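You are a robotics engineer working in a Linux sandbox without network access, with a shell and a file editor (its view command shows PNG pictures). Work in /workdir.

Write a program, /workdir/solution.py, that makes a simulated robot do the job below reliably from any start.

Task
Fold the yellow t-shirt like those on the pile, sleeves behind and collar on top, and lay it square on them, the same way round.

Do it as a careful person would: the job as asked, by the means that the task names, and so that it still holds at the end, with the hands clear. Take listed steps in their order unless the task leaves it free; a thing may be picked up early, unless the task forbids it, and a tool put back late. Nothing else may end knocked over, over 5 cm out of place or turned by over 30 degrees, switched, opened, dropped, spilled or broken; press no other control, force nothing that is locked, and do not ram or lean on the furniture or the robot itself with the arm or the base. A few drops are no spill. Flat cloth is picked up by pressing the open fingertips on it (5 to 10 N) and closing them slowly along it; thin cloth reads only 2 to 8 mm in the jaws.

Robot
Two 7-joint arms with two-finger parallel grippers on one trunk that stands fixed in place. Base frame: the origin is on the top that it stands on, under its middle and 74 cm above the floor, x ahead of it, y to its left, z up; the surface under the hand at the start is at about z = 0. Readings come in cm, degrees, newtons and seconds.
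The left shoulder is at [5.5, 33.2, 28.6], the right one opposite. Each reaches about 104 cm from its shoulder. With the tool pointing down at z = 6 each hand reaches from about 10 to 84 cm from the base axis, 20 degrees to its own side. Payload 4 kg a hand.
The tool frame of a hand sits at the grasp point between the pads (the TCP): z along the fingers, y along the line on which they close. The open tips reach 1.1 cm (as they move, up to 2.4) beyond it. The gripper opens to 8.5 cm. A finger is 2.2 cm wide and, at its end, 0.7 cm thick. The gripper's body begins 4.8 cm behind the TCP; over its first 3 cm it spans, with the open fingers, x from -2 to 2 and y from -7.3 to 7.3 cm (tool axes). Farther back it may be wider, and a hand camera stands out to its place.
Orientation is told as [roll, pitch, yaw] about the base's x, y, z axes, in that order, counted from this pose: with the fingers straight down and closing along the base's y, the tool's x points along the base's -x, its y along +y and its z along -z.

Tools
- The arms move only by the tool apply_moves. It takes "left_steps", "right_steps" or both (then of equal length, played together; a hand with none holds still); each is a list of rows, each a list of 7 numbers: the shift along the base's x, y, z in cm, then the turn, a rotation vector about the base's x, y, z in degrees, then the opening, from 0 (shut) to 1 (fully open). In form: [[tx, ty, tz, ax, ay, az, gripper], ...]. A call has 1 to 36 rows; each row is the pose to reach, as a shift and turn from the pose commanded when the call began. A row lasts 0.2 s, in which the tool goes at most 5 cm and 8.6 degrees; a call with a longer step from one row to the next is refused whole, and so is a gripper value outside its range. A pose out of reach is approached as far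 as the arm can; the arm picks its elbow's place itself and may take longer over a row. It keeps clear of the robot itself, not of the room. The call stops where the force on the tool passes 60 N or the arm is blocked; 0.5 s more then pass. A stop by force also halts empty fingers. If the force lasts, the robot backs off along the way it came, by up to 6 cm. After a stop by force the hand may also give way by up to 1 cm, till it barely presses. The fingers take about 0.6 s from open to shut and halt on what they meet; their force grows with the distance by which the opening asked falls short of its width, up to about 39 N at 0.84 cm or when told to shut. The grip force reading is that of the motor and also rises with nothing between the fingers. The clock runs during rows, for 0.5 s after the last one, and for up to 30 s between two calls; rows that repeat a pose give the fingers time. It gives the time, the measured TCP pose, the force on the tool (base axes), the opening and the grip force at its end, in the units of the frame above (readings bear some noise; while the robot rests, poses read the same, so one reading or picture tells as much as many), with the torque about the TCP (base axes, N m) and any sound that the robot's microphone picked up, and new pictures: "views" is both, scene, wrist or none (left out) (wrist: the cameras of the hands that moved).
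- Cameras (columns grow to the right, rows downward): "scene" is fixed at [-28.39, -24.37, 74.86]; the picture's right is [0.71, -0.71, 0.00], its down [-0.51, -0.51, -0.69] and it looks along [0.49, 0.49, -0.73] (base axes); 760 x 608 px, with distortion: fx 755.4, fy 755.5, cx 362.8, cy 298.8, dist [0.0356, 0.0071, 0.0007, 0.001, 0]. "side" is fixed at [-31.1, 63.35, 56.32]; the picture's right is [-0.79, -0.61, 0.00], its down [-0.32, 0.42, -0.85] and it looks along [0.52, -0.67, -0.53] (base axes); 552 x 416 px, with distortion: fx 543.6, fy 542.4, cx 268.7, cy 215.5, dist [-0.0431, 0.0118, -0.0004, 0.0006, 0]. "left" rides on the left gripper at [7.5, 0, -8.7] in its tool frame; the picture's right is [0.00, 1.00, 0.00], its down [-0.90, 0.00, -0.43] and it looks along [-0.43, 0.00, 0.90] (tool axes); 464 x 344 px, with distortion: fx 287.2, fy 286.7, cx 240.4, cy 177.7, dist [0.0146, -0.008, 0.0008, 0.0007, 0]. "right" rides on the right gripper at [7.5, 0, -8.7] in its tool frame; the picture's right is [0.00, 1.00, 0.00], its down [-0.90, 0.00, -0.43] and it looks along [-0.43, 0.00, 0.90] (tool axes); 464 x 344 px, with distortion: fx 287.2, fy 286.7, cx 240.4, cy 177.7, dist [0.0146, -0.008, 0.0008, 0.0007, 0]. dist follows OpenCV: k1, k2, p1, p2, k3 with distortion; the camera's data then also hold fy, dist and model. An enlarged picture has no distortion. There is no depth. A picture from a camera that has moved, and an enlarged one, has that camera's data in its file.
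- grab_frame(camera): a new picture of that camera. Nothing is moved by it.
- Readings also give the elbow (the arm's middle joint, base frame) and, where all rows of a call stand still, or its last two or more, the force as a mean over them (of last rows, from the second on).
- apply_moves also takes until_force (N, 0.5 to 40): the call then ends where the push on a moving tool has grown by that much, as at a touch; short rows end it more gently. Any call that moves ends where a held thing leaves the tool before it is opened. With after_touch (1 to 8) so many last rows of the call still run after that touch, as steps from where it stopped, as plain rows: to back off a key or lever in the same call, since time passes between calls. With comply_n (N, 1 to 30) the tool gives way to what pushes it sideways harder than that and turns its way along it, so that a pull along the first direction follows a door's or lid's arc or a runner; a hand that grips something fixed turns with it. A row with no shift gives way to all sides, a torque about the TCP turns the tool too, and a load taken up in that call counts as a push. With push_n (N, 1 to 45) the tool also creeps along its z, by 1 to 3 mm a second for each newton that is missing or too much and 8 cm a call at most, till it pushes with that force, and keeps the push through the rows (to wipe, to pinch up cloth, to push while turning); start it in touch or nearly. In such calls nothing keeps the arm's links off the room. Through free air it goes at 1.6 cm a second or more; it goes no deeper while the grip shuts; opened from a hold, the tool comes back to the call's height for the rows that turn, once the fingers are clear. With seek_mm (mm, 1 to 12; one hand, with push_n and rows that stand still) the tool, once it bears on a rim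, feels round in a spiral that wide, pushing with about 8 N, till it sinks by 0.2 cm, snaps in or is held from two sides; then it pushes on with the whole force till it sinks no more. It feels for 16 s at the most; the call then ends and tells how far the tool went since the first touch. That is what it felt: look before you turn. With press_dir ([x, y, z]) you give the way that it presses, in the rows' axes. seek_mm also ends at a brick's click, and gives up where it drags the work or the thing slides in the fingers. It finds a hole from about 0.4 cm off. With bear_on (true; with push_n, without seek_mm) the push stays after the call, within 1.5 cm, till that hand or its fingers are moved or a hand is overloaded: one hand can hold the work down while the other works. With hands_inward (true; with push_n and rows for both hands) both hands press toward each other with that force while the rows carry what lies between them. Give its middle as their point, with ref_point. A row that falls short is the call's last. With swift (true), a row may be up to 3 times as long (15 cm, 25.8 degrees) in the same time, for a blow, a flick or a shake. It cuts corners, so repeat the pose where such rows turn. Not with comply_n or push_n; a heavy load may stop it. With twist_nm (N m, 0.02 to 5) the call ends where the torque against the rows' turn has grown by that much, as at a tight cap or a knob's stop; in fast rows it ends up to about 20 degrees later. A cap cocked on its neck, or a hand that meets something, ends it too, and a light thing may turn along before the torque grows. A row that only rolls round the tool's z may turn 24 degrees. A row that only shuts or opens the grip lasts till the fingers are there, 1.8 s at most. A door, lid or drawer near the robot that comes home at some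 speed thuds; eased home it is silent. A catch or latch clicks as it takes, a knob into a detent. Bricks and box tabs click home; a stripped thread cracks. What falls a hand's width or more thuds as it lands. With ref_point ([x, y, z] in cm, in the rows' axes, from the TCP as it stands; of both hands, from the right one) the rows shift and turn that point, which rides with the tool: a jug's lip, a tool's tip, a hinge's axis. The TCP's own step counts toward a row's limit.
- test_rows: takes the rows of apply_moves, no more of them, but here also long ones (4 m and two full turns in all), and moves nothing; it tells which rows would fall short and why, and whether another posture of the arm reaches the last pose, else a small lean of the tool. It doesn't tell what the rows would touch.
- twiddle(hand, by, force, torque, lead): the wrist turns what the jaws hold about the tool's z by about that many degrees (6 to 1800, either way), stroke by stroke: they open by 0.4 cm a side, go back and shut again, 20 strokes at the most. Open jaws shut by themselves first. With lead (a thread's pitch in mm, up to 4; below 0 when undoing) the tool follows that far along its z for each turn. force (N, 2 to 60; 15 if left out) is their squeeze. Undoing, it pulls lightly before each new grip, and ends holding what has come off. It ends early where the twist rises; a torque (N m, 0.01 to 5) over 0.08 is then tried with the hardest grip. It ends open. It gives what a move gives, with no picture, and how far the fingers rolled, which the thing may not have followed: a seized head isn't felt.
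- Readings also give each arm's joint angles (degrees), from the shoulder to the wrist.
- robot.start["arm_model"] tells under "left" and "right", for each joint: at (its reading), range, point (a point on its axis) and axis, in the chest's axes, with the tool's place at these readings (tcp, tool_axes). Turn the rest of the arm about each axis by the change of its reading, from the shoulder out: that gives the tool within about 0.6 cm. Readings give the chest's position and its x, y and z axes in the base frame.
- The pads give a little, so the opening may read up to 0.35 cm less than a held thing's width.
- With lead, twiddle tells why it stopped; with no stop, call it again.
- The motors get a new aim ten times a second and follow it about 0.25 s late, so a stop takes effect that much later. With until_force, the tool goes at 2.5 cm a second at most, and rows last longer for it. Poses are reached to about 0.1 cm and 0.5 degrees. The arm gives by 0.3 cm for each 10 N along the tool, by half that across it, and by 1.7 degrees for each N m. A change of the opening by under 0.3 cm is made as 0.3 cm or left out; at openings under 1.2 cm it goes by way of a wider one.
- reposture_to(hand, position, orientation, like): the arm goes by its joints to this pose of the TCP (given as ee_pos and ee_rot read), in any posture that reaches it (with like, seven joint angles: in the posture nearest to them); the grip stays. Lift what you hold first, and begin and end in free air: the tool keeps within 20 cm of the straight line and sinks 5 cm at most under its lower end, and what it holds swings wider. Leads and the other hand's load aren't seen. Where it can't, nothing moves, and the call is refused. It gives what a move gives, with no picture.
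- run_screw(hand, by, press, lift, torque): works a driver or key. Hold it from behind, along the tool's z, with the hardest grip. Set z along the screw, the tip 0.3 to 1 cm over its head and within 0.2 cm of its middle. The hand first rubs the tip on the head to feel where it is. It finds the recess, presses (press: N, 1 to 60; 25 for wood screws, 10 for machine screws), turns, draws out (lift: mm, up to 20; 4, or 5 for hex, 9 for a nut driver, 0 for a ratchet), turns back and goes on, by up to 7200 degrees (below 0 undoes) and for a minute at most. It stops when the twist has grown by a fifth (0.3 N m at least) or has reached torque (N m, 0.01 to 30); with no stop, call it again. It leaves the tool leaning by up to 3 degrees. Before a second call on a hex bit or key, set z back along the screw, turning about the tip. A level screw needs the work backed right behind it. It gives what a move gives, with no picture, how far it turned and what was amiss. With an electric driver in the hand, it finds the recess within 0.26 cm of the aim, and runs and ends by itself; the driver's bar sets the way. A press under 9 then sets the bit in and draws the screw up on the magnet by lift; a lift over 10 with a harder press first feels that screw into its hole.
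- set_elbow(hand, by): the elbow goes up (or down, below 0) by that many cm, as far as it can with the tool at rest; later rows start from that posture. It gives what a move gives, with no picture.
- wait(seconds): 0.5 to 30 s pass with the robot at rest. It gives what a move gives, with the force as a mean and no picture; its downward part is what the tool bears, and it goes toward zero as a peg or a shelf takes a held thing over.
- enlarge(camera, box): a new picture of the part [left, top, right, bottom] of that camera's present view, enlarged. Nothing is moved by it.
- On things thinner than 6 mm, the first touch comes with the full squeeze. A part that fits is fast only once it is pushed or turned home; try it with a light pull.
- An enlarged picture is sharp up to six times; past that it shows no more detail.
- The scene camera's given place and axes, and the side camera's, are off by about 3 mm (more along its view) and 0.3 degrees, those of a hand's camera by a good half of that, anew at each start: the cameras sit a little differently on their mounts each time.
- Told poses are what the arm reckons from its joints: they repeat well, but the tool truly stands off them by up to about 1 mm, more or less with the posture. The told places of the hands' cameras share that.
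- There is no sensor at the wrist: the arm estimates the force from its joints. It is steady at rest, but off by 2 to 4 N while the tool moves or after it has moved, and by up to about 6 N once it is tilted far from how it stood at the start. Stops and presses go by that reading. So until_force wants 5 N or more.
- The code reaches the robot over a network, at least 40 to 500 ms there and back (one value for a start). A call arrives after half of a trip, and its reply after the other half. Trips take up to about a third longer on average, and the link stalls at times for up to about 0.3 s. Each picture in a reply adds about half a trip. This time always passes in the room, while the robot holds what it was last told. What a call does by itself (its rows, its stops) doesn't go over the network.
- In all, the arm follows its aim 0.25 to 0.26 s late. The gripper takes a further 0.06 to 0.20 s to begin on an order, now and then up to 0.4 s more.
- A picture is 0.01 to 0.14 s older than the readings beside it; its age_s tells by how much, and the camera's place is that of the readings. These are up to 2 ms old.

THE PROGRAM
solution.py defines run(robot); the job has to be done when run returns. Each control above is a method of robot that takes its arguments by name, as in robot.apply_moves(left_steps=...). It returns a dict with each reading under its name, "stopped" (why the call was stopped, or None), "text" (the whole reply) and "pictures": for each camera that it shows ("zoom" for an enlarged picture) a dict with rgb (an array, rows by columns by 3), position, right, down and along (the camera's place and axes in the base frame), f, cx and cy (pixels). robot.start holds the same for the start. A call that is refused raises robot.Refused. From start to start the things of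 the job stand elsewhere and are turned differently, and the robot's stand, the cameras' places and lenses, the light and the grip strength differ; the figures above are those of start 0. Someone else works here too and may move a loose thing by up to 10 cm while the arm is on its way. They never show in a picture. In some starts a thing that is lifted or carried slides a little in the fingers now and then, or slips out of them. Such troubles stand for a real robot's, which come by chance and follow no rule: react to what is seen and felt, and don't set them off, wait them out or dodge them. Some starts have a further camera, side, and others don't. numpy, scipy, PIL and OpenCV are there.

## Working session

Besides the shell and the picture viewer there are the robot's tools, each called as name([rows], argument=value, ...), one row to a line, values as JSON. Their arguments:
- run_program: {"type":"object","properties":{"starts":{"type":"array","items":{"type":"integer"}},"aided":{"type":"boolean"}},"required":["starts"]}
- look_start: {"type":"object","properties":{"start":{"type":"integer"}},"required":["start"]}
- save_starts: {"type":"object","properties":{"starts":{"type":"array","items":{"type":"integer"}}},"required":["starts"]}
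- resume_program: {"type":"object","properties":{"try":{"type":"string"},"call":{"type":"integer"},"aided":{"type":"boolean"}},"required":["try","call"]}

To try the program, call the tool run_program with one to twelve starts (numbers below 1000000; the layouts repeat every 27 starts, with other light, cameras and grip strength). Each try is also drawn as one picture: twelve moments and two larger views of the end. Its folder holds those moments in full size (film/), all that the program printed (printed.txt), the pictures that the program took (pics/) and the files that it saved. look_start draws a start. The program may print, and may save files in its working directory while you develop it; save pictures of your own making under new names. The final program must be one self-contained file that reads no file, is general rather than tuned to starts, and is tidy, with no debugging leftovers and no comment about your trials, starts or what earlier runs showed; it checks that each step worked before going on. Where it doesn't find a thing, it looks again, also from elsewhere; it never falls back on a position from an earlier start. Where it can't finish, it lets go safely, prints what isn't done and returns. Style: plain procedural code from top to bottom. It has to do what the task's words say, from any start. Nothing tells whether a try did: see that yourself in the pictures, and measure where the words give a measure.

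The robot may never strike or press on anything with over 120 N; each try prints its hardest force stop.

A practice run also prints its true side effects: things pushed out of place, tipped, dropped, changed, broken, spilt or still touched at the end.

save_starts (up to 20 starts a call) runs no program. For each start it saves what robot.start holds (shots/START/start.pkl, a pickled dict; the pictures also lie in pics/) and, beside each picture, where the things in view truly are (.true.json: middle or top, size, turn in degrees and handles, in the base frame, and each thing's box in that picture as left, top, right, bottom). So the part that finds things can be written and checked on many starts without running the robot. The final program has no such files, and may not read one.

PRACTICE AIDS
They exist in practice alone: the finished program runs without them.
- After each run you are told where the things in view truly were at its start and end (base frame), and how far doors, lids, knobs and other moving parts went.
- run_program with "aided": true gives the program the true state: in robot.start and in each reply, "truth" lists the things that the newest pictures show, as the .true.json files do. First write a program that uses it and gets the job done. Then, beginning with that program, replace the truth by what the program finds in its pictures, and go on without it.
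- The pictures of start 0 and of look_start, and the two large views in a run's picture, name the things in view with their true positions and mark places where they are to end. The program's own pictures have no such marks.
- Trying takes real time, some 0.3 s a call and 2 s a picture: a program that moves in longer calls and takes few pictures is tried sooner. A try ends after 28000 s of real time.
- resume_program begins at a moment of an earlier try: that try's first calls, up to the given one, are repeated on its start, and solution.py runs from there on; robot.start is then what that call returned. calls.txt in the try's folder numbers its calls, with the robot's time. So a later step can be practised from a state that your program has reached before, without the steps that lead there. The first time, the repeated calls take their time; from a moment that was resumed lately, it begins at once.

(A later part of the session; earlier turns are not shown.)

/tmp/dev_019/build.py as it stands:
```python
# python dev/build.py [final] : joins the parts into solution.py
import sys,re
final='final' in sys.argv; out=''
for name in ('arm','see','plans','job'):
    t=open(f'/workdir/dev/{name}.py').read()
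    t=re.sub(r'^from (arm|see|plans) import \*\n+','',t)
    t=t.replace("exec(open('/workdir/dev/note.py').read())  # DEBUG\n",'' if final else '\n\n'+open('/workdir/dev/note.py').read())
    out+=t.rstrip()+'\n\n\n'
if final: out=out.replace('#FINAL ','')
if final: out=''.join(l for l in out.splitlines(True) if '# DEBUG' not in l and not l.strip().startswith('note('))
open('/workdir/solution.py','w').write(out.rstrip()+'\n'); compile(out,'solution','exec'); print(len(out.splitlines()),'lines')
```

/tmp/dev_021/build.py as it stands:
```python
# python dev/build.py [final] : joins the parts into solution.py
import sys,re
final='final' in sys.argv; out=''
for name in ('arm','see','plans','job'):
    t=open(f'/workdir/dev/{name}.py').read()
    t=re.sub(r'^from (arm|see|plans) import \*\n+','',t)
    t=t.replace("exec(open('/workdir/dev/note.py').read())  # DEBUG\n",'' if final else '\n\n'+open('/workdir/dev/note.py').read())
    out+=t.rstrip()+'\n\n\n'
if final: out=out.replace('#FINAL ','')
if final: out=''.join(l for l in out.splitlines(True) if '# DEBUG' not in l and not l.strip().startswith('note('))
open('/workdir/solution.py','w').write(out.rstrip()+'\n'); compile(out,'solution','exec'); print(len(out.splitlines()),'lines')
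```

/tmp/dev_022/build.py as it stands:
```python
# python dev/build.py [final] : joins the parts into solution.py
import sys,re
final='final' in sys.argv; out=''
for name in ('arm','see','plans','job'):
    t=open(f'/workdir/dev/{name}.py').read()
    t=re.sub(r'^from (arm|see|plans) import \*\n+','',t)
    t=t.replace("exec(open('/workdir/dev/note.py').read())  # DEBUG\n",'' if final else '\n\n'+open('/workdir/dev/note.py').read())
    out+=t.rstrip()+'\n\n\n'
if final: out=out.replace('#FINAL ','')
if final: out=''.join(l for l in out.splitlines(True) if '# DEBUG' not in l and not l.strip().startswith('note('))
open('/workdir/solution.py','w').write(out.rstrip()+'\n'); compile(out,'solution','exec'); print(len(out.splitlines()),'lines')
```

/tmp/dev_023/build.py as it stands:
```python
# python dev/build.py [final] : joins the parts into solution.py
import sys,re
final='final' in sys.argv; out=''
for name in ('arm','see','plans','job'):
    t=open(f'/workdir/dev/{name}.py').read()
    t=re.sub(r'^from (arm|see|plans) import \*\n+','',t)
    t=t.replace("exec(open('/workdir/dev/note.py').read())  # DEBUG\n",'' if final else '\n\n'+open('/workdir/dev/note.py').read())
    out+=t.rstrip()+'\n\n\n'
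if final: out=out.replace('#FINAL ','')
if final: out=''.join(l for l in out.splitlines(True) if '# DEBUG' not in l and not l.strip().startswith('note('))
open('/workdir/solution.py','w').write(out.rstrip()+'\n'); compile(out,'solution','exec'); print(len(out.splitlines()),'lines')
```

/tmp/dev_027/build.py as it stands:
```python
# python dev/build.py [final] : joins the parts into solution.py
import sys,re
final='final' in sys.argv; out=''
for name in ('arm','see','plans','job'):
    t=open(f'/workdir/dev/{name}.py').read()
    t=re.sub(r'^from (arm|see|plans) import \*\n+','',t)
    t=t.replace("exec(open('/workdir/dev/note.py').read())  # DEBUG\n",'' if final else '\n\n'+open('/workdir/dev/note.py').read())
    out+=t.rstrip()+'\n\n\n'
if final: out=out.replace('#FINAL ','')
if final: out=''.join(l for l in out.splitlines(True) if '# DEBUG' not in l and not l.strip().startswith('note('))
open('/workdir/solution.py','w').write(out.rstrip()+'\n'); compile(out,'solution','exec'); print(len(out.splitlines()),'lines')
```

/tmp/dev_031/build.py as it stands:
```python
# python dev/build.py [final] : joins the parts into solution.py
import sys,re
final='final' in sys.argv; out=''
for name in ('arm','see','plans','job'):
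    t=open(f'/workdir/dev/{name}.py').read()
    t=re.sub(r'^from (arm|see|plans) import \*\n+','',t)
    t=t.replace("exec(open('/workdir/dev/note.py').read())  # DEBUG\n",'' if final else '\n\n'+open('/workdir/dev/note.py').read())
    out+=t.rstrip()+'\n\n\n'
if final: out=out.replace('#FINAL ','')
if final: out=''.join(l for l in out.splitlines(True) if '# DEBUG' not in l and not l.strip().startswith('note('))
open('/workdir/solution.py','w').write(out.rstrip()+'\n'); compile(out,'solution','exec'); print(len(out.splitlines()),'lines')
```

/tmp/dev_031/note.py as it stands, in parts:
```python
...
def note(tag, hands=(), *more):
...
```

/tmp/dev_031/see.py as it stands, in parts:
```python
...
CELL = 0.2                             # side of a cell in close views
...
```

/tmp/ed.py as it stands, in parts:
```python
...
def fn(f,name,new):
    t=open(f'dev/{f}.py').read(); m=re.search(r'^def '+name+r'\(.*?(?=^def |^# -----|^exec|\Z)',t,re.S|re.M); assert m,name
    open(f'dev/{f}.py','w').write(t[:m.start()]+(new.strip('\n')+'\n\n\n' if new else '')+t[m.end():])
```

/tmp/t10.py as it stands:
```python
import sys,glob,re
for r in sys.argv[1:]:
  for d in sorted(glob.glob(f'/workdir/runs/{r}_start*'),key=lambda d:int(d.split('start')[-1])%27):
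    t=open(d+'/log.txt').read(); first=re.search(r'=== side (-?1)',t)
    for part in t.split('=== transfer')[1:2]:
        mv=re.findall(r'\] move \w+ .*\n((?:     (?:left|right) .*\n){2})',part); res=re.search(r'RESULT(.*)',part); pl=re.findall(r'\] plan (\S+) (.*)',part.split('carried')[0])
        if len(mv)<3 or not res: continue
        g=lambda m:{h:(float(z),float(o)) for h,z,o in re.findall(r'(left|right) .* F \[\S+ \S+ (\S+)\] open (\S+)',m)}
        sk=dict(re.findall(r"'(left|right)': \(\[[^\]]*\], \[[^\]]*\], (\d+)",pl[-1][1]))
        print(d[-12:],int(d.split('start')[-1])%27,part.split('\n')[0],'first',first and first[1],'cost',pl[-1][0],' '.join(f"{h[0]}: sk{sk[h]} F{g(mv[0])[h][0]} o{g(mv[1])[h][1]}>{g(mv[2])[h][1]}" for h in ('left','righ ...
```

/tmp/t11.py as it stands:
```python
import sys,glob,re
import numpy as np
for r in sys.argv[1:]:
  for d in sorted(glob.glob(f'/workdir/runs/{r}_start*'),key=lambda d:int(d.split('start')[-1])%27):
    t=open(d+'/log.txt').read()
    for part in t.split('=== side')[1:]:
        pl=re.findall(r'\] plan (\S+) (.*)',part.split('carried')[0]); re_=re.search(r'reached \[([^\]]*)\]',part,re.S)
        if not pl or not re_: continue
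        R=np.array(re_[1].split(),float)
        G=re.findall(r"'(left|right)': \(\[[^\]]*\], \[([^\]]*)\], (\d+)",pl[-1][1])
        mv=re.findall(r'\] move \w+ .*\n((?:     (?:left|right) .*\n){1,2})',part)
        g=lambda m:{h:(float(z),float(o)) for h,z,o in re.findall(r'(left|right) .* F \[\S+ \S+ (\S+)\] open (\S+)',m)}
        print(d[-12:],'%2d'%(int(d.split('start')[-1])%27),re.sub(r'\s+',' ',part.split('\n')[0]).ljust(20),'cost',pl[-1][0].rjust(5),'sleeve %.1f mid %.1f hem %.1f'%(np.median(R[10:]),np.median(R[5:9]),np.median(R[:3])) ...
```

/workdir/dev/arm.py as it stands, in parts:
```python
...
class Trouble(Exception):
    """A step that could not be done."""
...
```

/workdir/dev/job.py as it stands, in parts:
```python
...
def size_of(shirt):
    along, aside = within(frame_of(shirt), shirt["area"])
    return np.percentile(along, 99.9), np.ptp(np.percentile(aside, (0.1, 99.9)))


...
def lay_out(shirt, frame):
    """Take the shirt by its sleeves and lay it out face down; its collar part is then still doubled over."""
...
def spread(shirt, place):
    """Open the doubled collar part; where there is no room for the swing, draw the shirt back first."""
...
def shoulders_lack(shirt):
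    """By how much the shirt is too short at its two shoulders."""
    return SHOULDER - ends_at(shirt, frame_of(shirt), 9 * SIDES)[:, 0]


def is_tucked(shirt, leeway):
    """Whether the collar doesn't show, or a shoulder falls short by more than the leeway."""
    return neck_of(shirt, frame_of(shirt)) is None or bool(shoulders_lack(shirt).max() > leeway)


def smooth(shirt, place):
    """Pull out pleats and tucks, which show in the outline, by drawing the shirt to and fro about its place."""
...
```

```bash
cd /workdir && python - <<'E'
import sys; sys.path.insert(0,'/tmp')
from ed import *
fn('job','flatten','''
def flatten(shirt, laid, place):
    """Lay the crumpled shirt out flat and face down, once more if it comes out short or shows its print."""
    for _ in range(2):
        shirt = smooth(spread(lay_out(shirt, laid), place), place)
        note('flat size', [], np.round(size_of(shirt), 1), shoulders_lack(shirt).round(1), is_tucked(shirt, 4.5))
        if shoulders_lack(shirt).max() < 6.5 and len(shirt["print"]) * CELL ** 2 < 25:
            return shirt
    raise Trouble("the shirt doesn't lie smooth and face down")
''')
E
python dev/build.py
```

```text
1585 lines
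```

run_program(starts=[732,733,735,738,740,741,742,743,745,748,751,753], aided=true)

```text
start 732: the program ran to its end; ended at 671 s after 238 calls; force stops 0; side effects: none; picture: runs/032_start732/film.png
truly, at the start (base frame, cm): yellow t-shirt middle [-14.7, 13.8, 2.3], its own corners (two of the hem, then the upper outer ends) [[-20.4, 6.7, 0.2], [-11.2, 6.5, 1.5], [-4.8, 10.4, 1.1], [-23.7, 19.6, 0.1]], the middle of its top edge [-4.2, 17.9, 1.4], 24% lying open; folded white t-shirt middle [22.4, -3.6, 3.0], turned -65.0 degrees; folded teal t-shirt middle [22.4, -3.2, 1.0], turned -68.0 degrees
truly, at the end (base frame, cm): yellow t-shirt middle [21.5, -4.6, 5.6], its own corners (two of the hem, then the upper outer ends) [[28.1, 2.3, 4.9], [28.6, -3.6, 4.7], [24.2, -4.2, 5.7], [27.0, -4.5, 6.6]], the middle of its top edge [31.3, -0.2, 4.2], 28% lying open; folded white t-shirt middle [22.3, -3.6, 3.0], turned -65.0 degrees; folded teal t-shirt middle [22.4, -3.2, 1.0], turned -68.0 degrees

start 733: the program ran to its end; ended at 584 s after 204 calls; force stops 0; side effects: none; picture: runs/032_start733/film.png
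truly, at the start (base frame, cm): yellow t-shirt middle [10.9, -12.7, 2.3], its own corners (two of the hem, then the upper outer ends) [[5.4, -20.0, 0.2], [14.5, -19.9, 1.5], [20.8, -15.8, 1.1], [1.7, -7.2, 0.1]], the middle of its top edge [21.2, -8.3, 1.4], 24% lying open; folded white t-shirt middle [43.1, -23.8, 3.0], turned -11.0 degrees; folded teal t-shirt middle [42.8, -23.5, 1.0], turned -13.0 degrees
truly, at the end (base frame, cm): yellow t-shirt middle [42.8, -25.5, 5.6], its own corners (two of the hem, then the upper outer ends) [[39.8, -18.0, 4.3], [43.8, -21.0, 5.2], [48.4, -22.4, 5.1], [48.1, -21.6, 5.8]], the middle of its top edge [44.6, -14.1, 4.2], 29% lying open; folded white t-shirt middle [43.1, -23.8, 3.0], turned -11.0 degrees; folded teal t-shirt middle [42.8, -23.5, 1.0], turned -13.0 degrees

start 735: the program ran to its end; ended at 483 s after 189 calls; force stops 0; side effects: none; picture: runs/032_start735/film.png
truly, at the start (base frame, cm): yellow t-shirt middle [9.9, -13.3, 2.3], its own corners (two of the hem, then the upper outer ends) [[5.0, -21.0, 0.2], [14.1, -20.2, 1.5], [20.1, -15.7, 1.1], [0.3, -8.6, 0.1]], the middle of its top edge [19.9, -8.1, 1.4], 24% lying open; folded white t-shirt middle [41.2, -22.5, 3.0], turned -26.0 degrees; folded teal t-shirt middle [40.6, -21.5, 1.0], turned -29.0 degrees
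truly, at the end (base frame, cm): yellow t-shirt middle [41.2, -23.0, 5.7], its own corners (two of the hem, then the upper outer ends) [[41.3, -13.4, 4.5], [48.3, -20.6, 4.3], [42.9, -21.1, 4.9], [45.2, -21.5, 7.2]], the middle of its top edge [44.3, -14.2, 4.2], 28% lying open; folded white t-shirt middle [41.2, -22.5, 3.0], turned -26.0 degrees; folded teal t-shirt middle [40.6, -21.5, 1.0], turned -29.0 degrees

start 738: the program ran to its end; ended at 576 s after 221 calls; force stops 0; side effects: none; picture: runs/032_start738/film.png
truly, at the start (base frame, cm): yellow t-shirt middle [8.5, -14.7, 2.3], its own corners (two of the hem, then the upper outer ends) [[3.9, -22.5, 0.2], [12.9, -21.4, 1.5], [18.7, -16.6, 1.1], [-1.4, -10.4, 0.1]], the middle of its top edge [18.2, -9.1, 1.4], 24% lying open; folded white t-shirt middle [43.6, -20.8, 3.0], turned -31.0 degrees; folded teal t-shirt middle [43.2, -19.8, 1.0], turned -34.0 degrees
truly, at the end (base frame, cm): yellow t-shirt middle [43.6, -21.3, 5.7], its own corners (two of the hem, then the upper outer ends) [[42.0, -10.4, 4.5], [49.4, -18.5, 4.4], [42.3, -19.3, 5.1], [49.7, -19.7, 6.5]], the middle of its top edge [48.9, -12.7, 4.2], 28% lying open; folded white t-shirt middle [43.6, -20.8, 3.0], turned -31.0 degrees; folded teal t-shirt middle [43.2, -19.8, 1.0], turned -34.0 degrees

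start 740: the program ran to its end; ended at 582 s after 208 calls; force stops 0; side effects: none; picture: runs/032_start740/film.png
truly, at the start (base frame, cm): yellow t-shirt middle [5.7, -13.9, 2.3], its own corners (two of the hem, then the upper outer ends) [[1.5, -21.9, 0.2], [10.5, -20.4, 1.5], [16.0, -15.4, 1.1], [-4.3, -10.0, 0.1]], the middle of its top edge [15.2, -7.9, 1.4], 24% lying open; folded white t-shirt middle [42.2, -21.5, 3.0], turned -42.0 degrees; folded teal t-shirt middle [42.3, -20.7, 1.0], turned -45.0 degrees
truly, at the end (base frame, cm): yellow t-shirt middle [41.8, -22.9, 5.5], its own corners (two of the hem, then the upper outer ends) [[42.5, -15.7, 4.7], [47.7, -21.5, 4.4], [46.4, -23.1, 5.7], [47.1, -20.8, 5.5]], the middle of its top edge [49.1, -14.4, 4.2], 31% lying open; folded white t-shirt middle [42.2, -21.5, 3.0], turned -42.0 degrees; folded teal t-shirt middle [42.3, -20.7, 1.0], turned -45.0 degrees

start 741: the program ran to its end; ended at 742 s after 252 calls; force stops 0; side effects: none; picture: runs/032_start741/film.png
truly, at the start (base frame, cm): yellow t-shirt middle [12.7, -13.3, 2.3], its own corners (two of the hem, then the upper outer ends) [[7.2, -20.6, 0.2], [16.3, -20.5, 1.5], [22.6, -16.4, 1.1], [3.4, -7.9, 0.1]], the middle of its top edge [23.0, -8.9, 1.4], 24% lying open; folded white t-shirt middle [36.6, -18.2, 3.0], turned -77.0 degrees; folded teal t-shirt middle [36.4, -17.8, 1.0], turned -80.0 degrees
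truly, at the end (base frame, cm): yellow t-shirt middle [36.5, -17.8, 5.5], its own corners (two of the hem, then the upper outer ends) [[44.5, -8.9, 4.4], [45.4, -21.0, 5.2], [39.3, -16.1, 4.6], [38.7, -19.9, 6.1]], the middle of its top edge [46.3, -14.9, 4.6], 29% lying open; folded white t-shirt middle [37.3, -17.6, 3.0], turned -74.0 degrees; folded teal t-shirt middle [36.7, -17.5, 1.0], turned -78.0 degrees

start 742: the program ran to its end; ended at 574 s after 186 calls; force stops 0; side effects: none; picture: runs/032_start742/film.png
truly, at the start (base frame, cm): yellow t-shirt middle [9.5, -13.9, 2.3], its own corners (two of the hem, then the upper outer ends) [[4.9, -21.7, 0.2], [13.9, -20.6, 1.5], [19.7, -15.9, 1.1], [-0.3, -9.5, 0.1]], the middle of its top edge [19.3, -8.4, 1.4], 24% lying open; folded white t-shirt middle [47.4, -24.7, 3.0], turned -39.0 degrees; folded teal t-shirt middle [47.2, -23.8, 1.0], turned -41.0 degrees
truly, at the end (base frame, cm): yellow t-shirt middle [46.9, -25.2, 5.7], its own corners (two of the hem, then the upper outer ends) [[46.9, -13.2, 3.7], [51.0, -21.6, 4.7], [47.9, -22.0, 6.1], [51.9, -24.4, 6.2]], the middle of its top edge [53.5, -17.0, 4.2], 28% lying open; folded white t-shirt middle [47.4, -24.7, 3.0], turned -39.0 degrees; folded teal t-shirt middle [47.2, -23.8, 1.0], turned -41.0 degrees

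start 743: the program ran to its end; ended at 693 s after 283 calls; force stops 0; side effects: none; picture: runs/032_start743/film.png
truly, at the start (base frame, cm): yellow t-shirt middle [-11.8, 12.6, 2.3], its own corners (two of the hem, then the upper outer ends) [[-17.7, 5.7, 0.2], [-8.5, 5.2, 1.5], [-2.0, 9.0, 1.1], [-20.7, 18.6, 0.1]], the middle of its top edge [-1.2, 16.4, 1.4], 24% lying open; folded white t-shirt middle [24.1, -3.2, 3.0], turned -33.0 degrees; folded teal t-shirt middle [23.7, -2.3, 1.0], turned -36.0 degrees
truly, at the end (base frame, cm): yellow t-shirt middle [24.3, -3.3, 5.7], its own corners (two of the hem, then the upper outer ends) [[24.3, 7.1, 4.6], [30.1, -1.4, 4.7], [24.4, 1.7, 4.5], [22.9, -0.2, 5.7]], the middle of its top edge [30.1, 5.0, 3.8], 28% lying open; folded white t-shirt middle [24.1, -3.2, 3.0], turned -33.0 degrees; folded teal t-shirt middle [23.7, -2.3, 1.0], turned -36.0 degrees

start 745: the program ran to its end; ended at 655 s after 236 calls; force stops 0; side effects: none; picture: runs/032_start745/film.png
truly, at the start (base frame, cm): yellow t-shirt middle [-17.2, 12.2, 2.3], its own corners (two of the hem, then the upper outer ends) [[-22.3, 4.6, 0.2], [-13.1, 5.2, 1.5], [-7.1, 9.7, 1.1], [-26.7, 17.1, 0.1]], the middle of its top edge [-7.1, 17.2, 1.4], 24% lying open; folded white t-shirt middle [25.9, -2.5, 3.0], turned -36.0 degrees; folded teal t-shirt middle [25.5, -1.6, 1.0], turned -39.0 degrees
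truly, at the end (base frame, cm): yellow t-shirt middle [26.0, -3.4, 5.7], its own corners (two of the hem, then the upper outer ends) [[26.3, 2.9, 4.8], [31.9, -1.5, 4.6], [31.5, -2.7, 4.6], [26.7, 0.7, 5.5]], the middle of its top edge [32.8, 5.3, 3.4], 28% lying open; folded white t-shirt middle [25.9, -2.6, 3.0], turned -36.0 degrees; folded teal t-shirt middle [25.5, -1.6, 1.0], turned -39.0 degrees

start 748: the program ran to its end; ended at 467 s after 156 calls; force stops 0; side effects: none; picture: runs/032_start748/film.png
truly, at the start (base frame, cm): yellow t-shirt middle [9.0, 13.5, 2.3], its own corners (two of the hem, then the upper outer ends) [[0.1, 11.4, 0.2], [7.2, 5.6, 1.5], [14.6, 4.7, 1.1], [5.4, 23.6, 0.1]], the middle of its top edge [19.7, 10.2, 1.4], 24% lying open; folded white t-shirt middle [27.6, -20.1, 3.0], turned -100.0 degrees; folded teal t-shirt middle [28.1, -19.7, 1.0], turned -102.0 degrees
truly, at the end (base frame, cm): yellow t-shirt middle [26.9, -20.0, 5.5], its own corners (two of the hem, then the upper outer ends) [[36.6, -12.1, 5.1], [33.1, -27.4, 4.7], [29.5, -24.9, 5.9], [30.9, -21.6, 4.6]], the middle of its top edge [36.9, -18.5, 4.2], 30% lying open; folded white t-shirt middle [27.6, -20.1, 3.0], turned -100.0 degrees; folded teal t-shirt middle [28.1, -19.7, 1.0], turned -102.0 degrees

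start 751: the program ran to its end; ended at 145 s after 52 calls; force stops 0; side effects: none; picture: runs/032_start751/film.png
truly, at the start (base frame, cm): yellow t-shirt middle [13.5, -12.7, 2.3], its own corners (two of the hem, then the upper outer ends) [[22.0, -9.5, 0.2], [14.2, -4.6, 1.5], [6.7, -4.8, 1.1], [18.4, -22.2, 0.1]], the middle of its top edge [2.4, -10.9, 1.4], 24% lying open
truly, at the end (base frame, cm): yellow t-shirt middle [13.5, -12.7, 2.3], its own corners (two of the hem, then the upper outer ends) [[22.0, -9.5, 0.2], [14.2, -4.6, 1.5], [6.7, -4.8, 1.1], [18.4, -22.2, 0.1]], the middle of its top edge [2.4, -10.9, 1.4], 24% lying open; folded white t-shirt middle [-11.2, 23.0, 3.0], turned 88.0 degrees; folded teal t-shirt middle [-11.8, 22.5, 1.0], turned 86.0 degrees
Not done: there is no room to spread the shirt

start 753: the program ran to its end; ended at 820 s after 306 calls; force stops 0; side effects: none; picture: runs/032_start753/film.png
truly, at the start (base frame, cm): yellow t-shirt middle [-18.5, 13.4, 2.3], its own corners (two of the hem, then the upper outer ends) [[-23.4, 5.7, 0.2], [-14.3, 6.5, 1.5], [-8.3, 11.2, 1.1], [-28.2, 18.0, 0.1]], the middle of its top edge [-8.6, 18.7, 1.4], 24% lying open; folded white t-shirt middle [23.2, -0.1, 3.0], turned -55.0 degrees; folded teal t-shirt middle [23.2, 0.5, 1.0], turned -58.0 degrees
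truly, at the end (base frame, cm): yellow t-shirt middle [20.9, 0.9, 5.4], its own corners (two of the hem, then the upper outer ends) [[22.8, 5.9, 4.5], [22.9, 1.6, 4.8], [24.1, 2.7, 4.2], [26.7, 3.1, 4.2]], the middle of its top edge [30.8, 7.6, 4.2], 31% lying open; folded white t-shirt middle [24.3, 1.6, 3.0], turned -48.0 degrees; folded teal t-shirt middle [23.7, 1.0, 1.0], turned -57.0 degrees
```

```bash
cd /workdir; cat > /tmp/sum.sh <<'E'
for d in /workdir/runs/$1_start*; do s=${d##*start}; echo -n "# $s L$((s%27)) "; grep -E 'RESULT|TROUBLE|CRASH|=== (spread|pull)|flat size|place|stack' $d/log.txt | sed 's/\[[0-9]*s t=[0-9.]*\]//; s/=== //' | tr '\n' '|' | tr -s ' ' | cut -c1-600; echo; done | grep -v '^$'
E
bash /tmp/sum.sh 032; python /tmp/t13.py 032 | cut -c1-170; python dev/states.py 032 '-1:' 36 330 4
```

```text
# 732 L3  place [-25. 21.] 53 6.0 [9, 9, 8, 4, 13] | spread [ 7.8 -0.8] 8 | flat size [36.8 40.4] [-0.1 1.9] False | stack [18.2 16.2] | RESULT [-0.8 0.5 -1. 0.2] 0 [20.1 17.5] out 0.4 |
# 733 L4  place [25. -3.] 60 6.0 [12, 12, 10, 14, 6] | spread [4.6 0.7] 1 | flat size [37.1 41.7] [0.3 1.1] False | stack [19.2 17.1] | RESULT [ 0.1 0.3 -0.2 -0.3] -1 [20.5 17.9] out 0.4 |
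# 735 L6  place [25. -3.] 53 9.5 [19, 9, 17, 23, 10] | spread [9.7 1. ] 0 | flat size [36.8 43.4] [-0. 0.8] False | stack [19. 17.3] | RESULT [-0.8 0.3 -0.1 -0.4] 0 [19.9 17.9] out 0.6 |
# 738 L9  place [25. -3.] 60 6.0 [13, 11, 11, 14, 17] | spread [ 4.8 -0.7] 0 | flat size [37.1 41.4] [-0.3 0.9] False | stack [18.7 17. ] | RESULT [-0. -0.9 -0.6 -0.6] -2 [19.4 17.7] out 0.4 |
# 740 L11  place [23. -5.] 60 9.5 [18, 15, 12, 19, 13] | spread [ 8.9 -0.4] -1 | pull -6 | pull 8.6 | flat size [36.6 42.2] [0.2 2. ] False | stack [19. 18.4] | RESULT [-0.2 1. -0.2 -0.2] 0 [21.2 18.4] out 0.3 |
# 741 L12  place [-17. 33.] 38 6.0 [51, 13, 26, 27, 33] | spread [5.5 0.9] -2 | flat size [35.4 41.4] [2.1 1.7] False | stack [17.9 18. ] | RESULT [-2.1 0.9 -0.7 1. ] -7 [18.9 18. ] out 1.3 | RESULT [-0. -1.5 0.9 -0.3] -2 [18.9 18.8] out 1.2 |
# 742 L13  place [27. -1.] 60 6.0 [10, 6, 10, 17, 5] | spread [ 7.1 -0.8] 5 | flat size [36.9 41.9] [0.2 1.2] False | stack [18.2 17.4] | RESULT [-0.2 -0.3 -0.3 0.1] -5 [19.4 18.3] out 0.7 |
# 743 L14  place [-27. 25.] 53 6.0 [9, 8, 9, 10, 6] | spread [ 6.7 -0.7] -3 | pull 5.1 | pull -6 | flat size [36.1 40.3] [0.3 1.2] False | stack [18.1 17. ] | RESULT [ 0.7 -0.9 0.4 -0.2] -5 [19.3 18.6] out 0.5 |
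# 745 L16  place [-25. 21.] 53 6.0 [9, 9, 9, 4, 12] | spread [ 6.1 -2.4] 1 | flat size [37.5 40.9] [-0.8 1.1] False | stack [18.8 16. ] | RESULT [-0. -0.2 -1.2 -0.3] -1 [20. 17.2] out 0.4 |
# 748 L19  place [27. 13.] 172 6.0 [18, 4, 7, 4, 12] | spread [ 6.5 -0.2] 2 | flat size [37. 43.1] [0. 0.6] False | stack [19.5 17. ] | RESULT [-0.6 0.2 1.3 -0.6] 3 [20. 19.2] out 0.5 |
# 751 L22  TROUBLE there is no room to spread the shirt |
# 753 L24  place [-25. 21.] 53 6.0 [9, 9, 9, 4, 13] | spread [ 5.1 -0.8] 1 | pull 7.3 | pull -6 | flat size [35.2 43. ] [0.9 2.1] False | stack [18.6 16.8] | RESULT [ 0.1 2.5 0. -0.9] -2 [22.4 17. ] out 0.6 | RESULT [ 2.4 -1.5 -1.6 1.5] 4 [21.2 17.1] out 0.7 | RESULT [ 1. 0.4 1.6 -1.2] -1 [21.8 18.3] out 0.9 |
732  3  [37.4 16.4 L 36.0 held [-4.8 -2.9] end [ 0.1 -0.3] neck -0.8 | l at -4.1 z2.1 lean  23 Fz0.0 o0.32 r at -4.6 z2.3 lean  43 Fz4.5 o0.27 | [18.2 16.2]   [-0.8 0.5 -
733  4  [38.4 16.9 L 35.9 held [-2.1 -4.5] end [-1.9 -4.7] neck -0.9 | l at -4.3 z2.1 lean  23 Fz0.1 o0.24 r at -4.5 z2.1 lean  12 Fz0.0 o0.2 | [19.2 17.1]   [ 0.1 0.3 -0
735  6  [38.  17.3 L 36.2 held [-3.8 -2.9] end [ 0.6 -0.8] neck -1.2 | l at -4.1 z2.0 lean  24 Fz5.3 o0.4 r at -4.1 z2.1 lean   7 Fz-0.4 o0.28 | [19.  17.3]   [-0.8 0.3 -
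738  9  [38. 17. L 36.4 held [-3.4 -1.9] end [-1.8 -1. ] neck -1.2 | l at -4.4 z2.1 lean  24 Fz0.9 o0.32 r at -4.5 z2.0 lean   6 Fz0.4 o0.27 | [18.7 17. ]   [-0. -0.9 -0.
740 11  [37.4 18.1 L 35.0 held [-2.8 -3.5] end [-2.2 -2.4] neck -1.4 | l at -4.4 z2.1 lean  24 Fz2.0 o0.3 r at -4.3 z1.9 lean  -6 Fz-0.6 o0.22 | [19.  18.4]   [-0.2 1. -0
741 12  [37.9 17.5 L 35.5 held [-2.9 -4.7] end [ 0.3 -0.8] neck -1.2 | l at -4.8 z2.2 lean  29 Fz2.8 o0.27 r at -4.4 z2.6 lean  53 Fz-1.5 o0.2 | [17.9 18. ]   [-2.1 0.9 -
742 13  [37.6 16.9 L 36.1 held [-3.5 -2.2] end [-0.1 -1.4] neck -1.1 | l at -4.1 z2.2 lean  34 Fz2.1 o0.27 r at -4.4 z2.1 lean  12 Fz1.1 o0.3 | [18.2 17.4]   [-0.2 -0.3 -
743 14  [37.1 17.3 L 34.3 held [-3.3 -2.1] end [-0.8 -2.1] neck -0.9 | l at -4.1 z1.9 lean  12 Fz2.0 o0.29 r at -4.3 z2.2 lean  35 Fz-0.2 o0.29 | [18.1 17. ]   [ 0.7 -0.9
745 16  [38.1 15.9 L 35.8 held [-3.  -2.9] end [-1.9 -2.9] neck -0.9 | l at -4.3 z1.9 lean  12 Fz1.6 o0.24 r at -4.6 z2.1 lean  36 Fz1.1 o0.24 | [18.8 16. ]   [-0. -0.2 -
748 19  [37.5 17.2 L 35.4 held [-2.4 -2.6] end [-0.1 -2.5] neck -1.9 | r at -4.3 z2.0 lean   7 Fz-0.1 o0.26 l at -4.3 z2.3 lean  35 Fz2.2 o0.33 | [19.5 17. ]   [-0.6 0.2 
753 24  [36.  16.9 L 34.5 held [-3.5 -3.5] end [-2.2 -1.9] neck -1.3 | l at -4.8 z2.0 lean  11 Fz1.8 o0.29 r at -4.6 z2.3 lean  42 Fz1.4 o0.16 | [18.6 16.8]   [ 0.1 2.5 0
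```

View /workdir/dev/v.png

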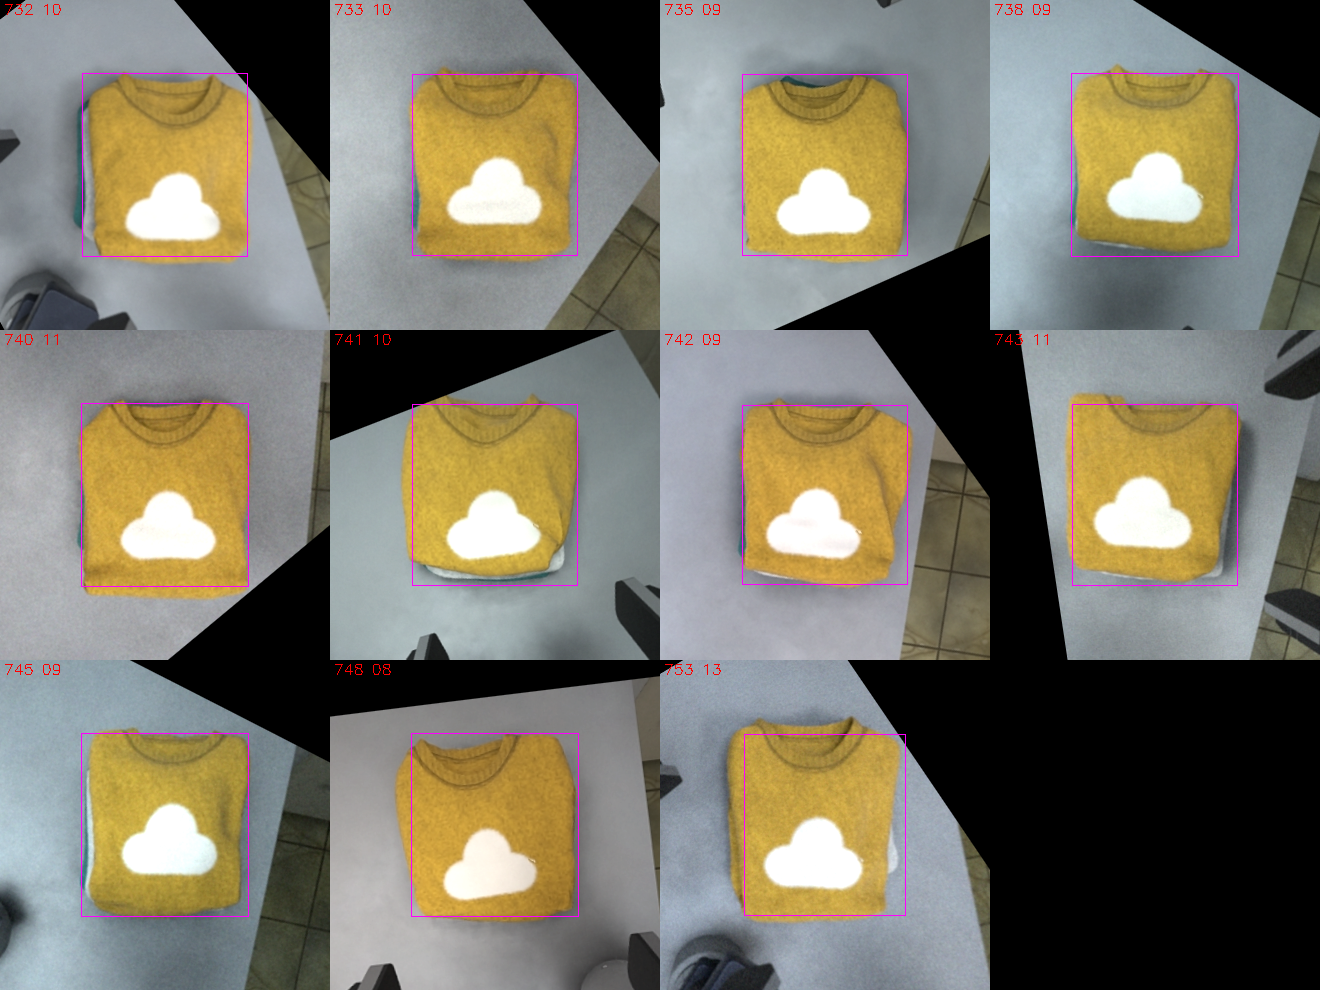

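```bash
cd /workdir && python dev/states.py 032 '2:11' 50 215 1 740 741 743 748 753; for s in 740 743 753; do grep -E 'spread size|=== pull|laid' runs/032_start$s/log.txt | cut -c1-120; done
```

```text
[1641s t=282.8] laid 27.0 44.1 print 0 [-0.6 -0.4] 
[1792s t=326.9] spread size [35.6 43. ] [0.7 2.9] True ahead 0.3 
[1793s t=326.9] === pull -6 
[1862s t=363.2] spread size [36.4 38.1] [-0.2  1.9] True ahead -8.6 
[1863s t=363.2] === pull 8.6 
[1947s t=393.4] spread size [36.6 42.2] [0.2 2. ] True ahead 1.3 
[1501s t=220.0] laid 26.6 42.5 print 0 [ 0.7 -0.7] 
[1711s t=260.4] spread size [35.1 39.1] [1.5 2.8] True ahead 0.9 
[1712s t=260.4] === pull 5.1 
[1834s t=324.4] spread size [37.  39.2] [-0.5  0.8] True ahead 5.6 
[1834s t=324.4] === pull -6 
[1945s t=362.2] spread size [36.1 40.3] [0.3 1.2] True ahead -2.0 
[1428s t=263.1] laid 26.8 43.6 print 0 [-0.9 -0.8] 
[1649s t=312.0] spread size [34.1 42.1] [1.8 3.6] True ahead -1.3 
[1649s t=312.0] === pull 7.3 
[1803s t=384.0] spread size [34.6 41.8] [1.5 2.6] True ahead 6.8 
[1803s t=384.0] === pull -6 
[1884s t=429.0] spread size [35.2 43. ] [0.9 2.1] True ahead -1.2 
```

View /workdir/dev/v.png

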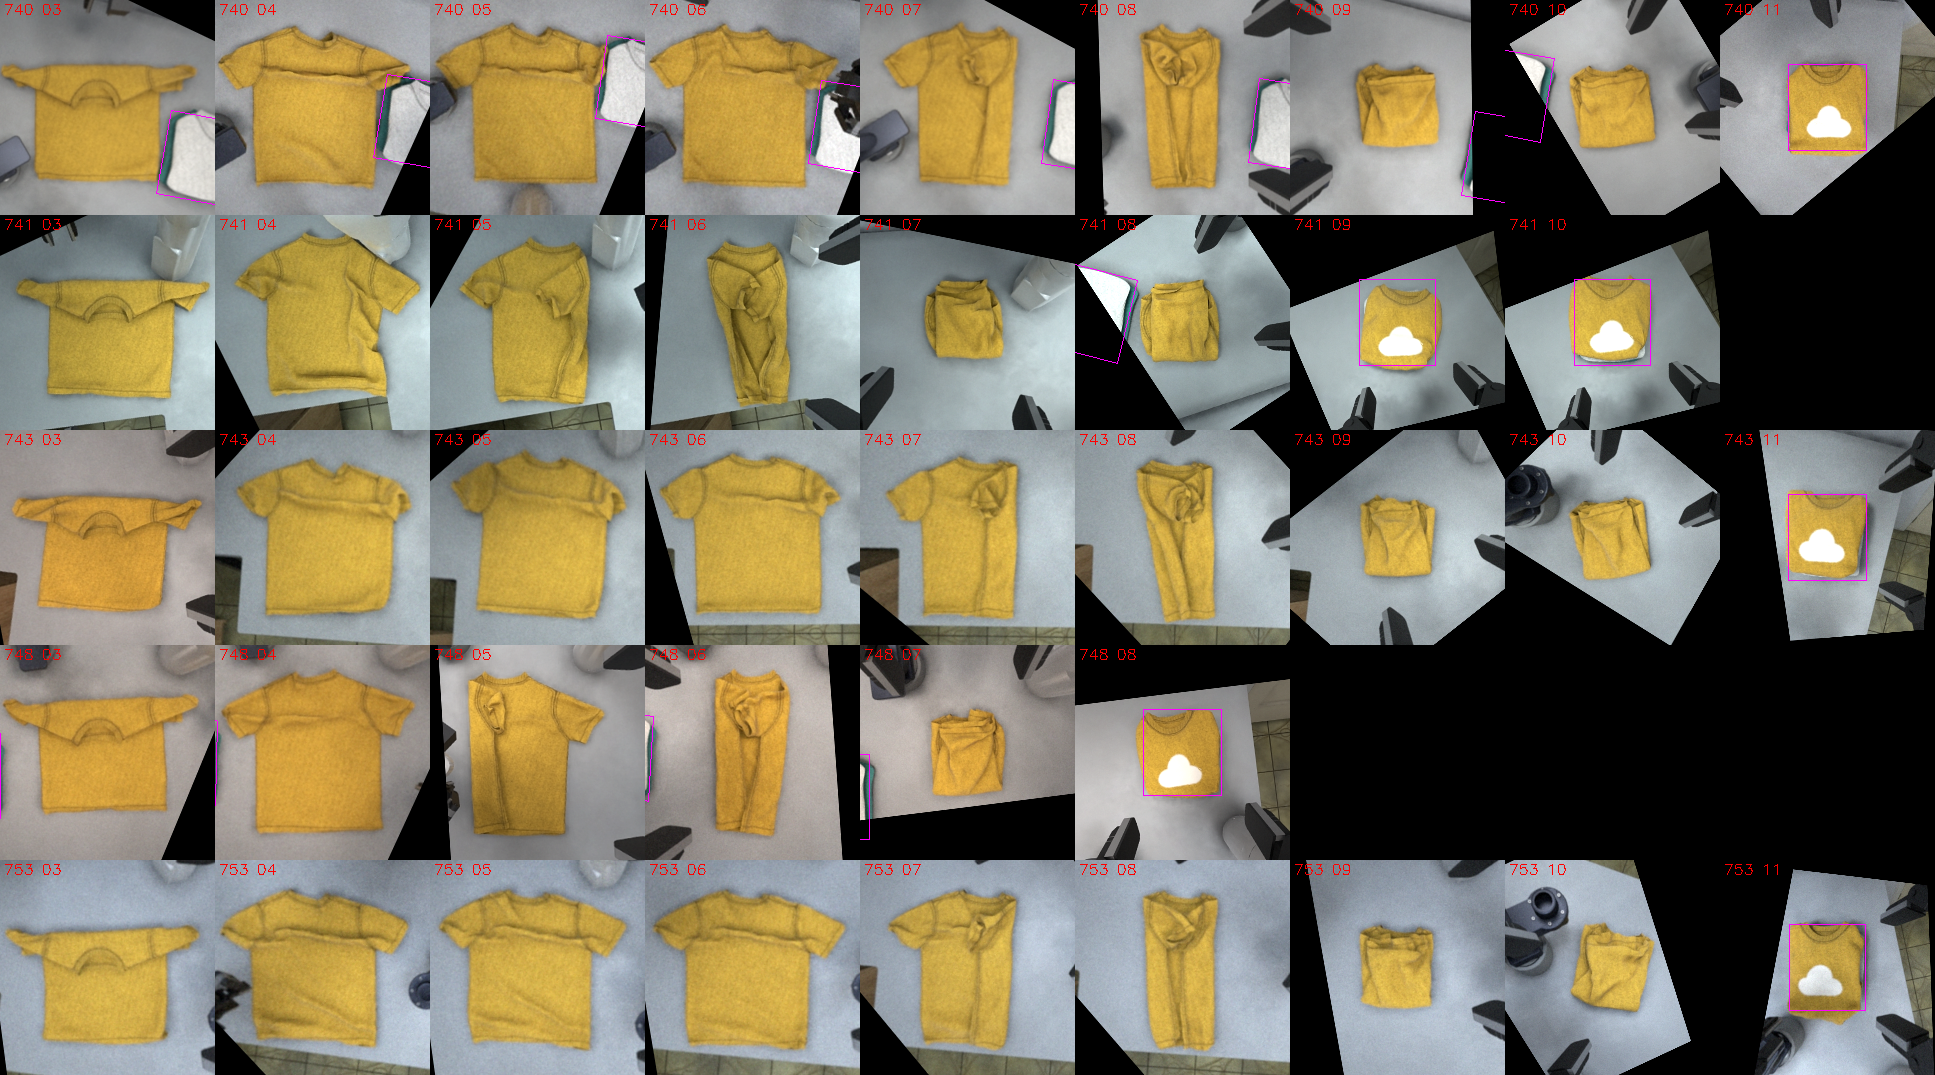

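```bash
cd /workdir && python dev/states.py 032 '3:8' 44 380 1 748; python /tmp/t11.py 032 | cut -c1-140; grep -E 'neck|reached' runs/032_start748/log.txt | grep -v own | cut -c1-150; python /tmp/t10.py 032 | cut -c1-200
```

```text
032_start732  3  -1 [8.9 6.6] 2      cost   9.9 sleeve 7.7 mid 7.2 hem 6.6 l sk165 tilt20 o0.24 r sk0 tilt11 o0.27
032_start732  3  1 [9.5 6.6] 2       cost   2.8 sleeve 8.8 mid 9.1 hem 8.6 l sk0 tilt11 o0.27 r sk0 tilt0 o0.24
032_start732  3  1 [9.5 6.6] 1       cost   0.2 sleeve 9.0 mid 8.4 hem 7.0 l sk0 tilt0 o0.27
032_start733  4  -1 [8.9 6.6] 2      cost   5.9 sleeve 8.0 mid 7.7 hem 7.2 l sk0 tilt0 o0.24 r sk0 tilt11 o0.2
032_start733  4  1 [9.4 6.3] 2       cost  18.9 sleeve 9.1 mid 9.0 hem 8.3 r sk0 tilt0 o0.28 l sk15 tilt11 o0.24
032_start733  4  1 [9.4 6.3] 1       cost   1.5 sleeve 8.8 mid 7.8 hem 6.3 l sk0 tilt0 o0.24
032_start735  6  -1 [8.9 6.6] 2      cost   7.9 sleeve 8.4 mid 8.2 hem 7.5 l sk0 tilt0 o0.24 r sk0 tilt20 o0.24
032_start735  6  1 [9.2 6.1] 2       cost  21.9 sleeve 8.9 mid 8.5 hem 7.8 r sk0 tilt0 o0.24 l sk15 tilt0 o0.28
032_start738  9  -1 [8.9 6.6] 2      cost  20.3 sleeve 8.2 mid 7.7 hem 6.7 l sk0 tilt0 o0.21 r sk0 tilt11 o0.32
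032_start738  9  1 [9.3 6.6] 2       cost  14.1 sleeve 8.8 mid 8.6 hem 8.2 r sk0 tilt0 o0.23 l sk0 tilt0 o0.21
032_start740 11  -1 [8.9 6.6] 2      cost  19.5 sleeve 8.1 mid 7.5 hem 6.7 l sk0 tilt0 o0.37 r sk0 tilt20 o0.18
032_start740 11  1 [9.4 6.6] 2       cost  15.5 sleeve 9.2 mid 9.0 hem 8.4 r sk0 tilt0 o0.3 l sk0 tilt0 o0.22
032_start741 12  -1 [8.9 6.6] 2      cost  25.0 sleeve 8.4 mid 8.1 hem 8.0 l sk0 tilt30 o0.24 r sk165 tilt30 o0.2
032_start741 12  1 [9.1 5.8] 2       cost  30.4 sleeve 8.9 mid 6.1 hem 4.9 l sk0 tilt30 o0.24 r sk30 tilt30 o0.27
032_start742 13  -1 [8.9 6.6] 2      cost   8.3 sleeve 7.5 mid 7.2 hem 6.8 r sk0 tilt11 o0.19 l sk0 tilt0 o0.23
032_start742 13  1 [9.6 6.5] 2       cost  30.0 sleeve 9.2 mid 7.2 hem 6.7 l sk165 tilt20 o0.27 r sk150 tilt20 o0.27
032_start743 14  -1 [8.9 6.6] 2      cost   3.5 sleeve 7.8 mid 7.5 hem 6.4 l sk0 tilt11 o0.31 r sk0 tilt0 o0.24
032_start743 14  1 [9.5 6.6] 2       cost  18.2 sleeve 8.5 mid 6.9 hem 5.6 l sk0 tilt11 o0.24 r sk30 tilt20 o0.31
032_start745 16  -1 [8.9 6.6] 2      cost  18.7 sleeve 7.7 mid 7.2 hem 6.3 l sk165 tilt11 o0.52 r sk0 tilt11 o0.24
032_start745 16  1 [9.5 6.6] 2       cost   2.4 sleeve 8.1 mid 8.1 hem 7.9 l sk0 tilt11 o0.32 r sk0 tilt0 o0.28
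032_start748 19  1 [8.9 6.6] 2       cost  11.9 sleeve 8.0 mid 7.4 hem 6.7 r sk0 tilt11 o0.4 l sk0 tilt0 o0.23
032_start748 19  -1 [9.4 6.5] 2      cost  12.4 sleeve 8.7 mid 8.2 hem 7.0 l sk0 tilt20 o0.2 r sk0 tilt0 o0.23
032_start753 24  -1 [8.9 6.6] 2      cost  20.2 sleeve 7.1 mid 6.8 hem 6.2 l sk165 tilt11 o0.35 r sk0 tilt0 o0.29
032_start753 24  1 [9.9 6.6] 2       cost   2.9 sleeve 9.2 mid 9.1 hem 8.2 l sk0 tilt11 o0.29 r sk0 tilt0 o0.24
[1714s t=309.2] neck [37.2  0.8] 
[1833s t=354.1] neck [37.7 -0.6] 
[1833s t=354.1] reached [6.6 6.7 6.9 7.2 7.3 7.3 7.4 7.4 7.7 7.7 7.6 7.9 7.9 8.  8.4 8.3] 
[1833s t=354.1] neck [37.7 -0.5] 
[1937s t=386.1] neck [37.7  0. ] 
[1937s t=386.1] reached [6.9 7.  7.2 7.5 7.8 8.  8.2 8.3 8.4 8.5 8.5 8.5 8.6 8.8 8.8 8.8] 
032_start732 3  [18. 16.]  first -1 cost 17.3 l: sk0 F12.5 o0.84>0.76 r: sk0 F7.2 o0.59>0.57 |  [-0.8 0.5 -1. 0.2] 0 [20.1 17.5] out 0.4 
032_start733 4  [19.2 17.2]  first -1 cost 7.8 l: sk0 F5.2 o0.64>0.64 r: sk0 F5.5 o0.72>0.64 |  [ 0.1 0.3 -0.2 -0.3] -1 [20.5 17.9] out 0.4 
032_start735 6  [18.8 17.2]  first -1 cost 3.9 l: sk0 F10.7 o0.72>0.64 r: sk0 F5.6 o0.68>0.64 |  [-0.8 0.3 -0.1 -0.4] 0 [19.9 17.9] out 0.6 
032_start738 9  [19.1 16.9]  first -1 cost 5.5 l: sk0 F7.7 o0.71>0.63 r: sk0 F9.4 o0.63>0.57 |  [-0. -0.9 -0.6 -0.6] -2 [19.4 17.7] out 0.4 
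032_start740 11  [18.8 18.2]  first -1 cost 4.3 l: sk0 F11.3 o0.63>0.63 r: sk0 F6.4 o0.63>0.63 |  [-0.2 1. -0.2 -0.2] 0 [21.2 18.4] out 0.3 
032_start741 12  [18.5 18.1]  first -1 cost 4.6 l: sk0 F11.9 o0.53>0.44 r: sk0 F7.3 o0.65>0.53 |  [-2.1 0.9 -0.7 1. ] -7 [18.9 18. ] out 1.3 
032_start742 13  [18.2 17.3]  first -1 cost 4.7 l: sk0 F10.5 o0.61>0.49 r: sk0 F9.1 o0.65>0.61 |  [-0.2 -0.3 -0.3 0.1] -5 [19.4 18.3] out 0.7 
032_start743 14  [18.1 17.1]  first -1 cost 41.9 l: sk0 F11.6 o0.67>0.48 r: sk0 F5.3 o0.53>0.48 |  [ 0.7 -0.9 0.4 -0.2] -5 [19.3 18.6] out 0.5 
032_start745 16  [19.3 15.7]  first -1 cost 14.4 l: sk0 F9.0 o0.6>0.56 r: sk0 F5.6 o0.6>0.6 |  [-0. -0.2 -1.2 -0.3] -1 [20. 17.2] out 0.4 
032_start748 19  [19.5 17. ]  first 1 cost 7.9 l: sk0 F6.9 o0.49>0.4 r: sk0 F7.2 o0.59>0.43 |  [-0.6 0.2 1.3 -0.6] 3 [20. 19.2] out 0.5 
032_start753 24  [18.7 16.6]  first -1 cost 29.0 l: sk0 F9.4 o0.64>0.61 r: sk0 F8.8 o0.61>0.56 |  [ 0.1 2.5 0. -0.9] -2 [22.4 17. ] out 0.6 
```

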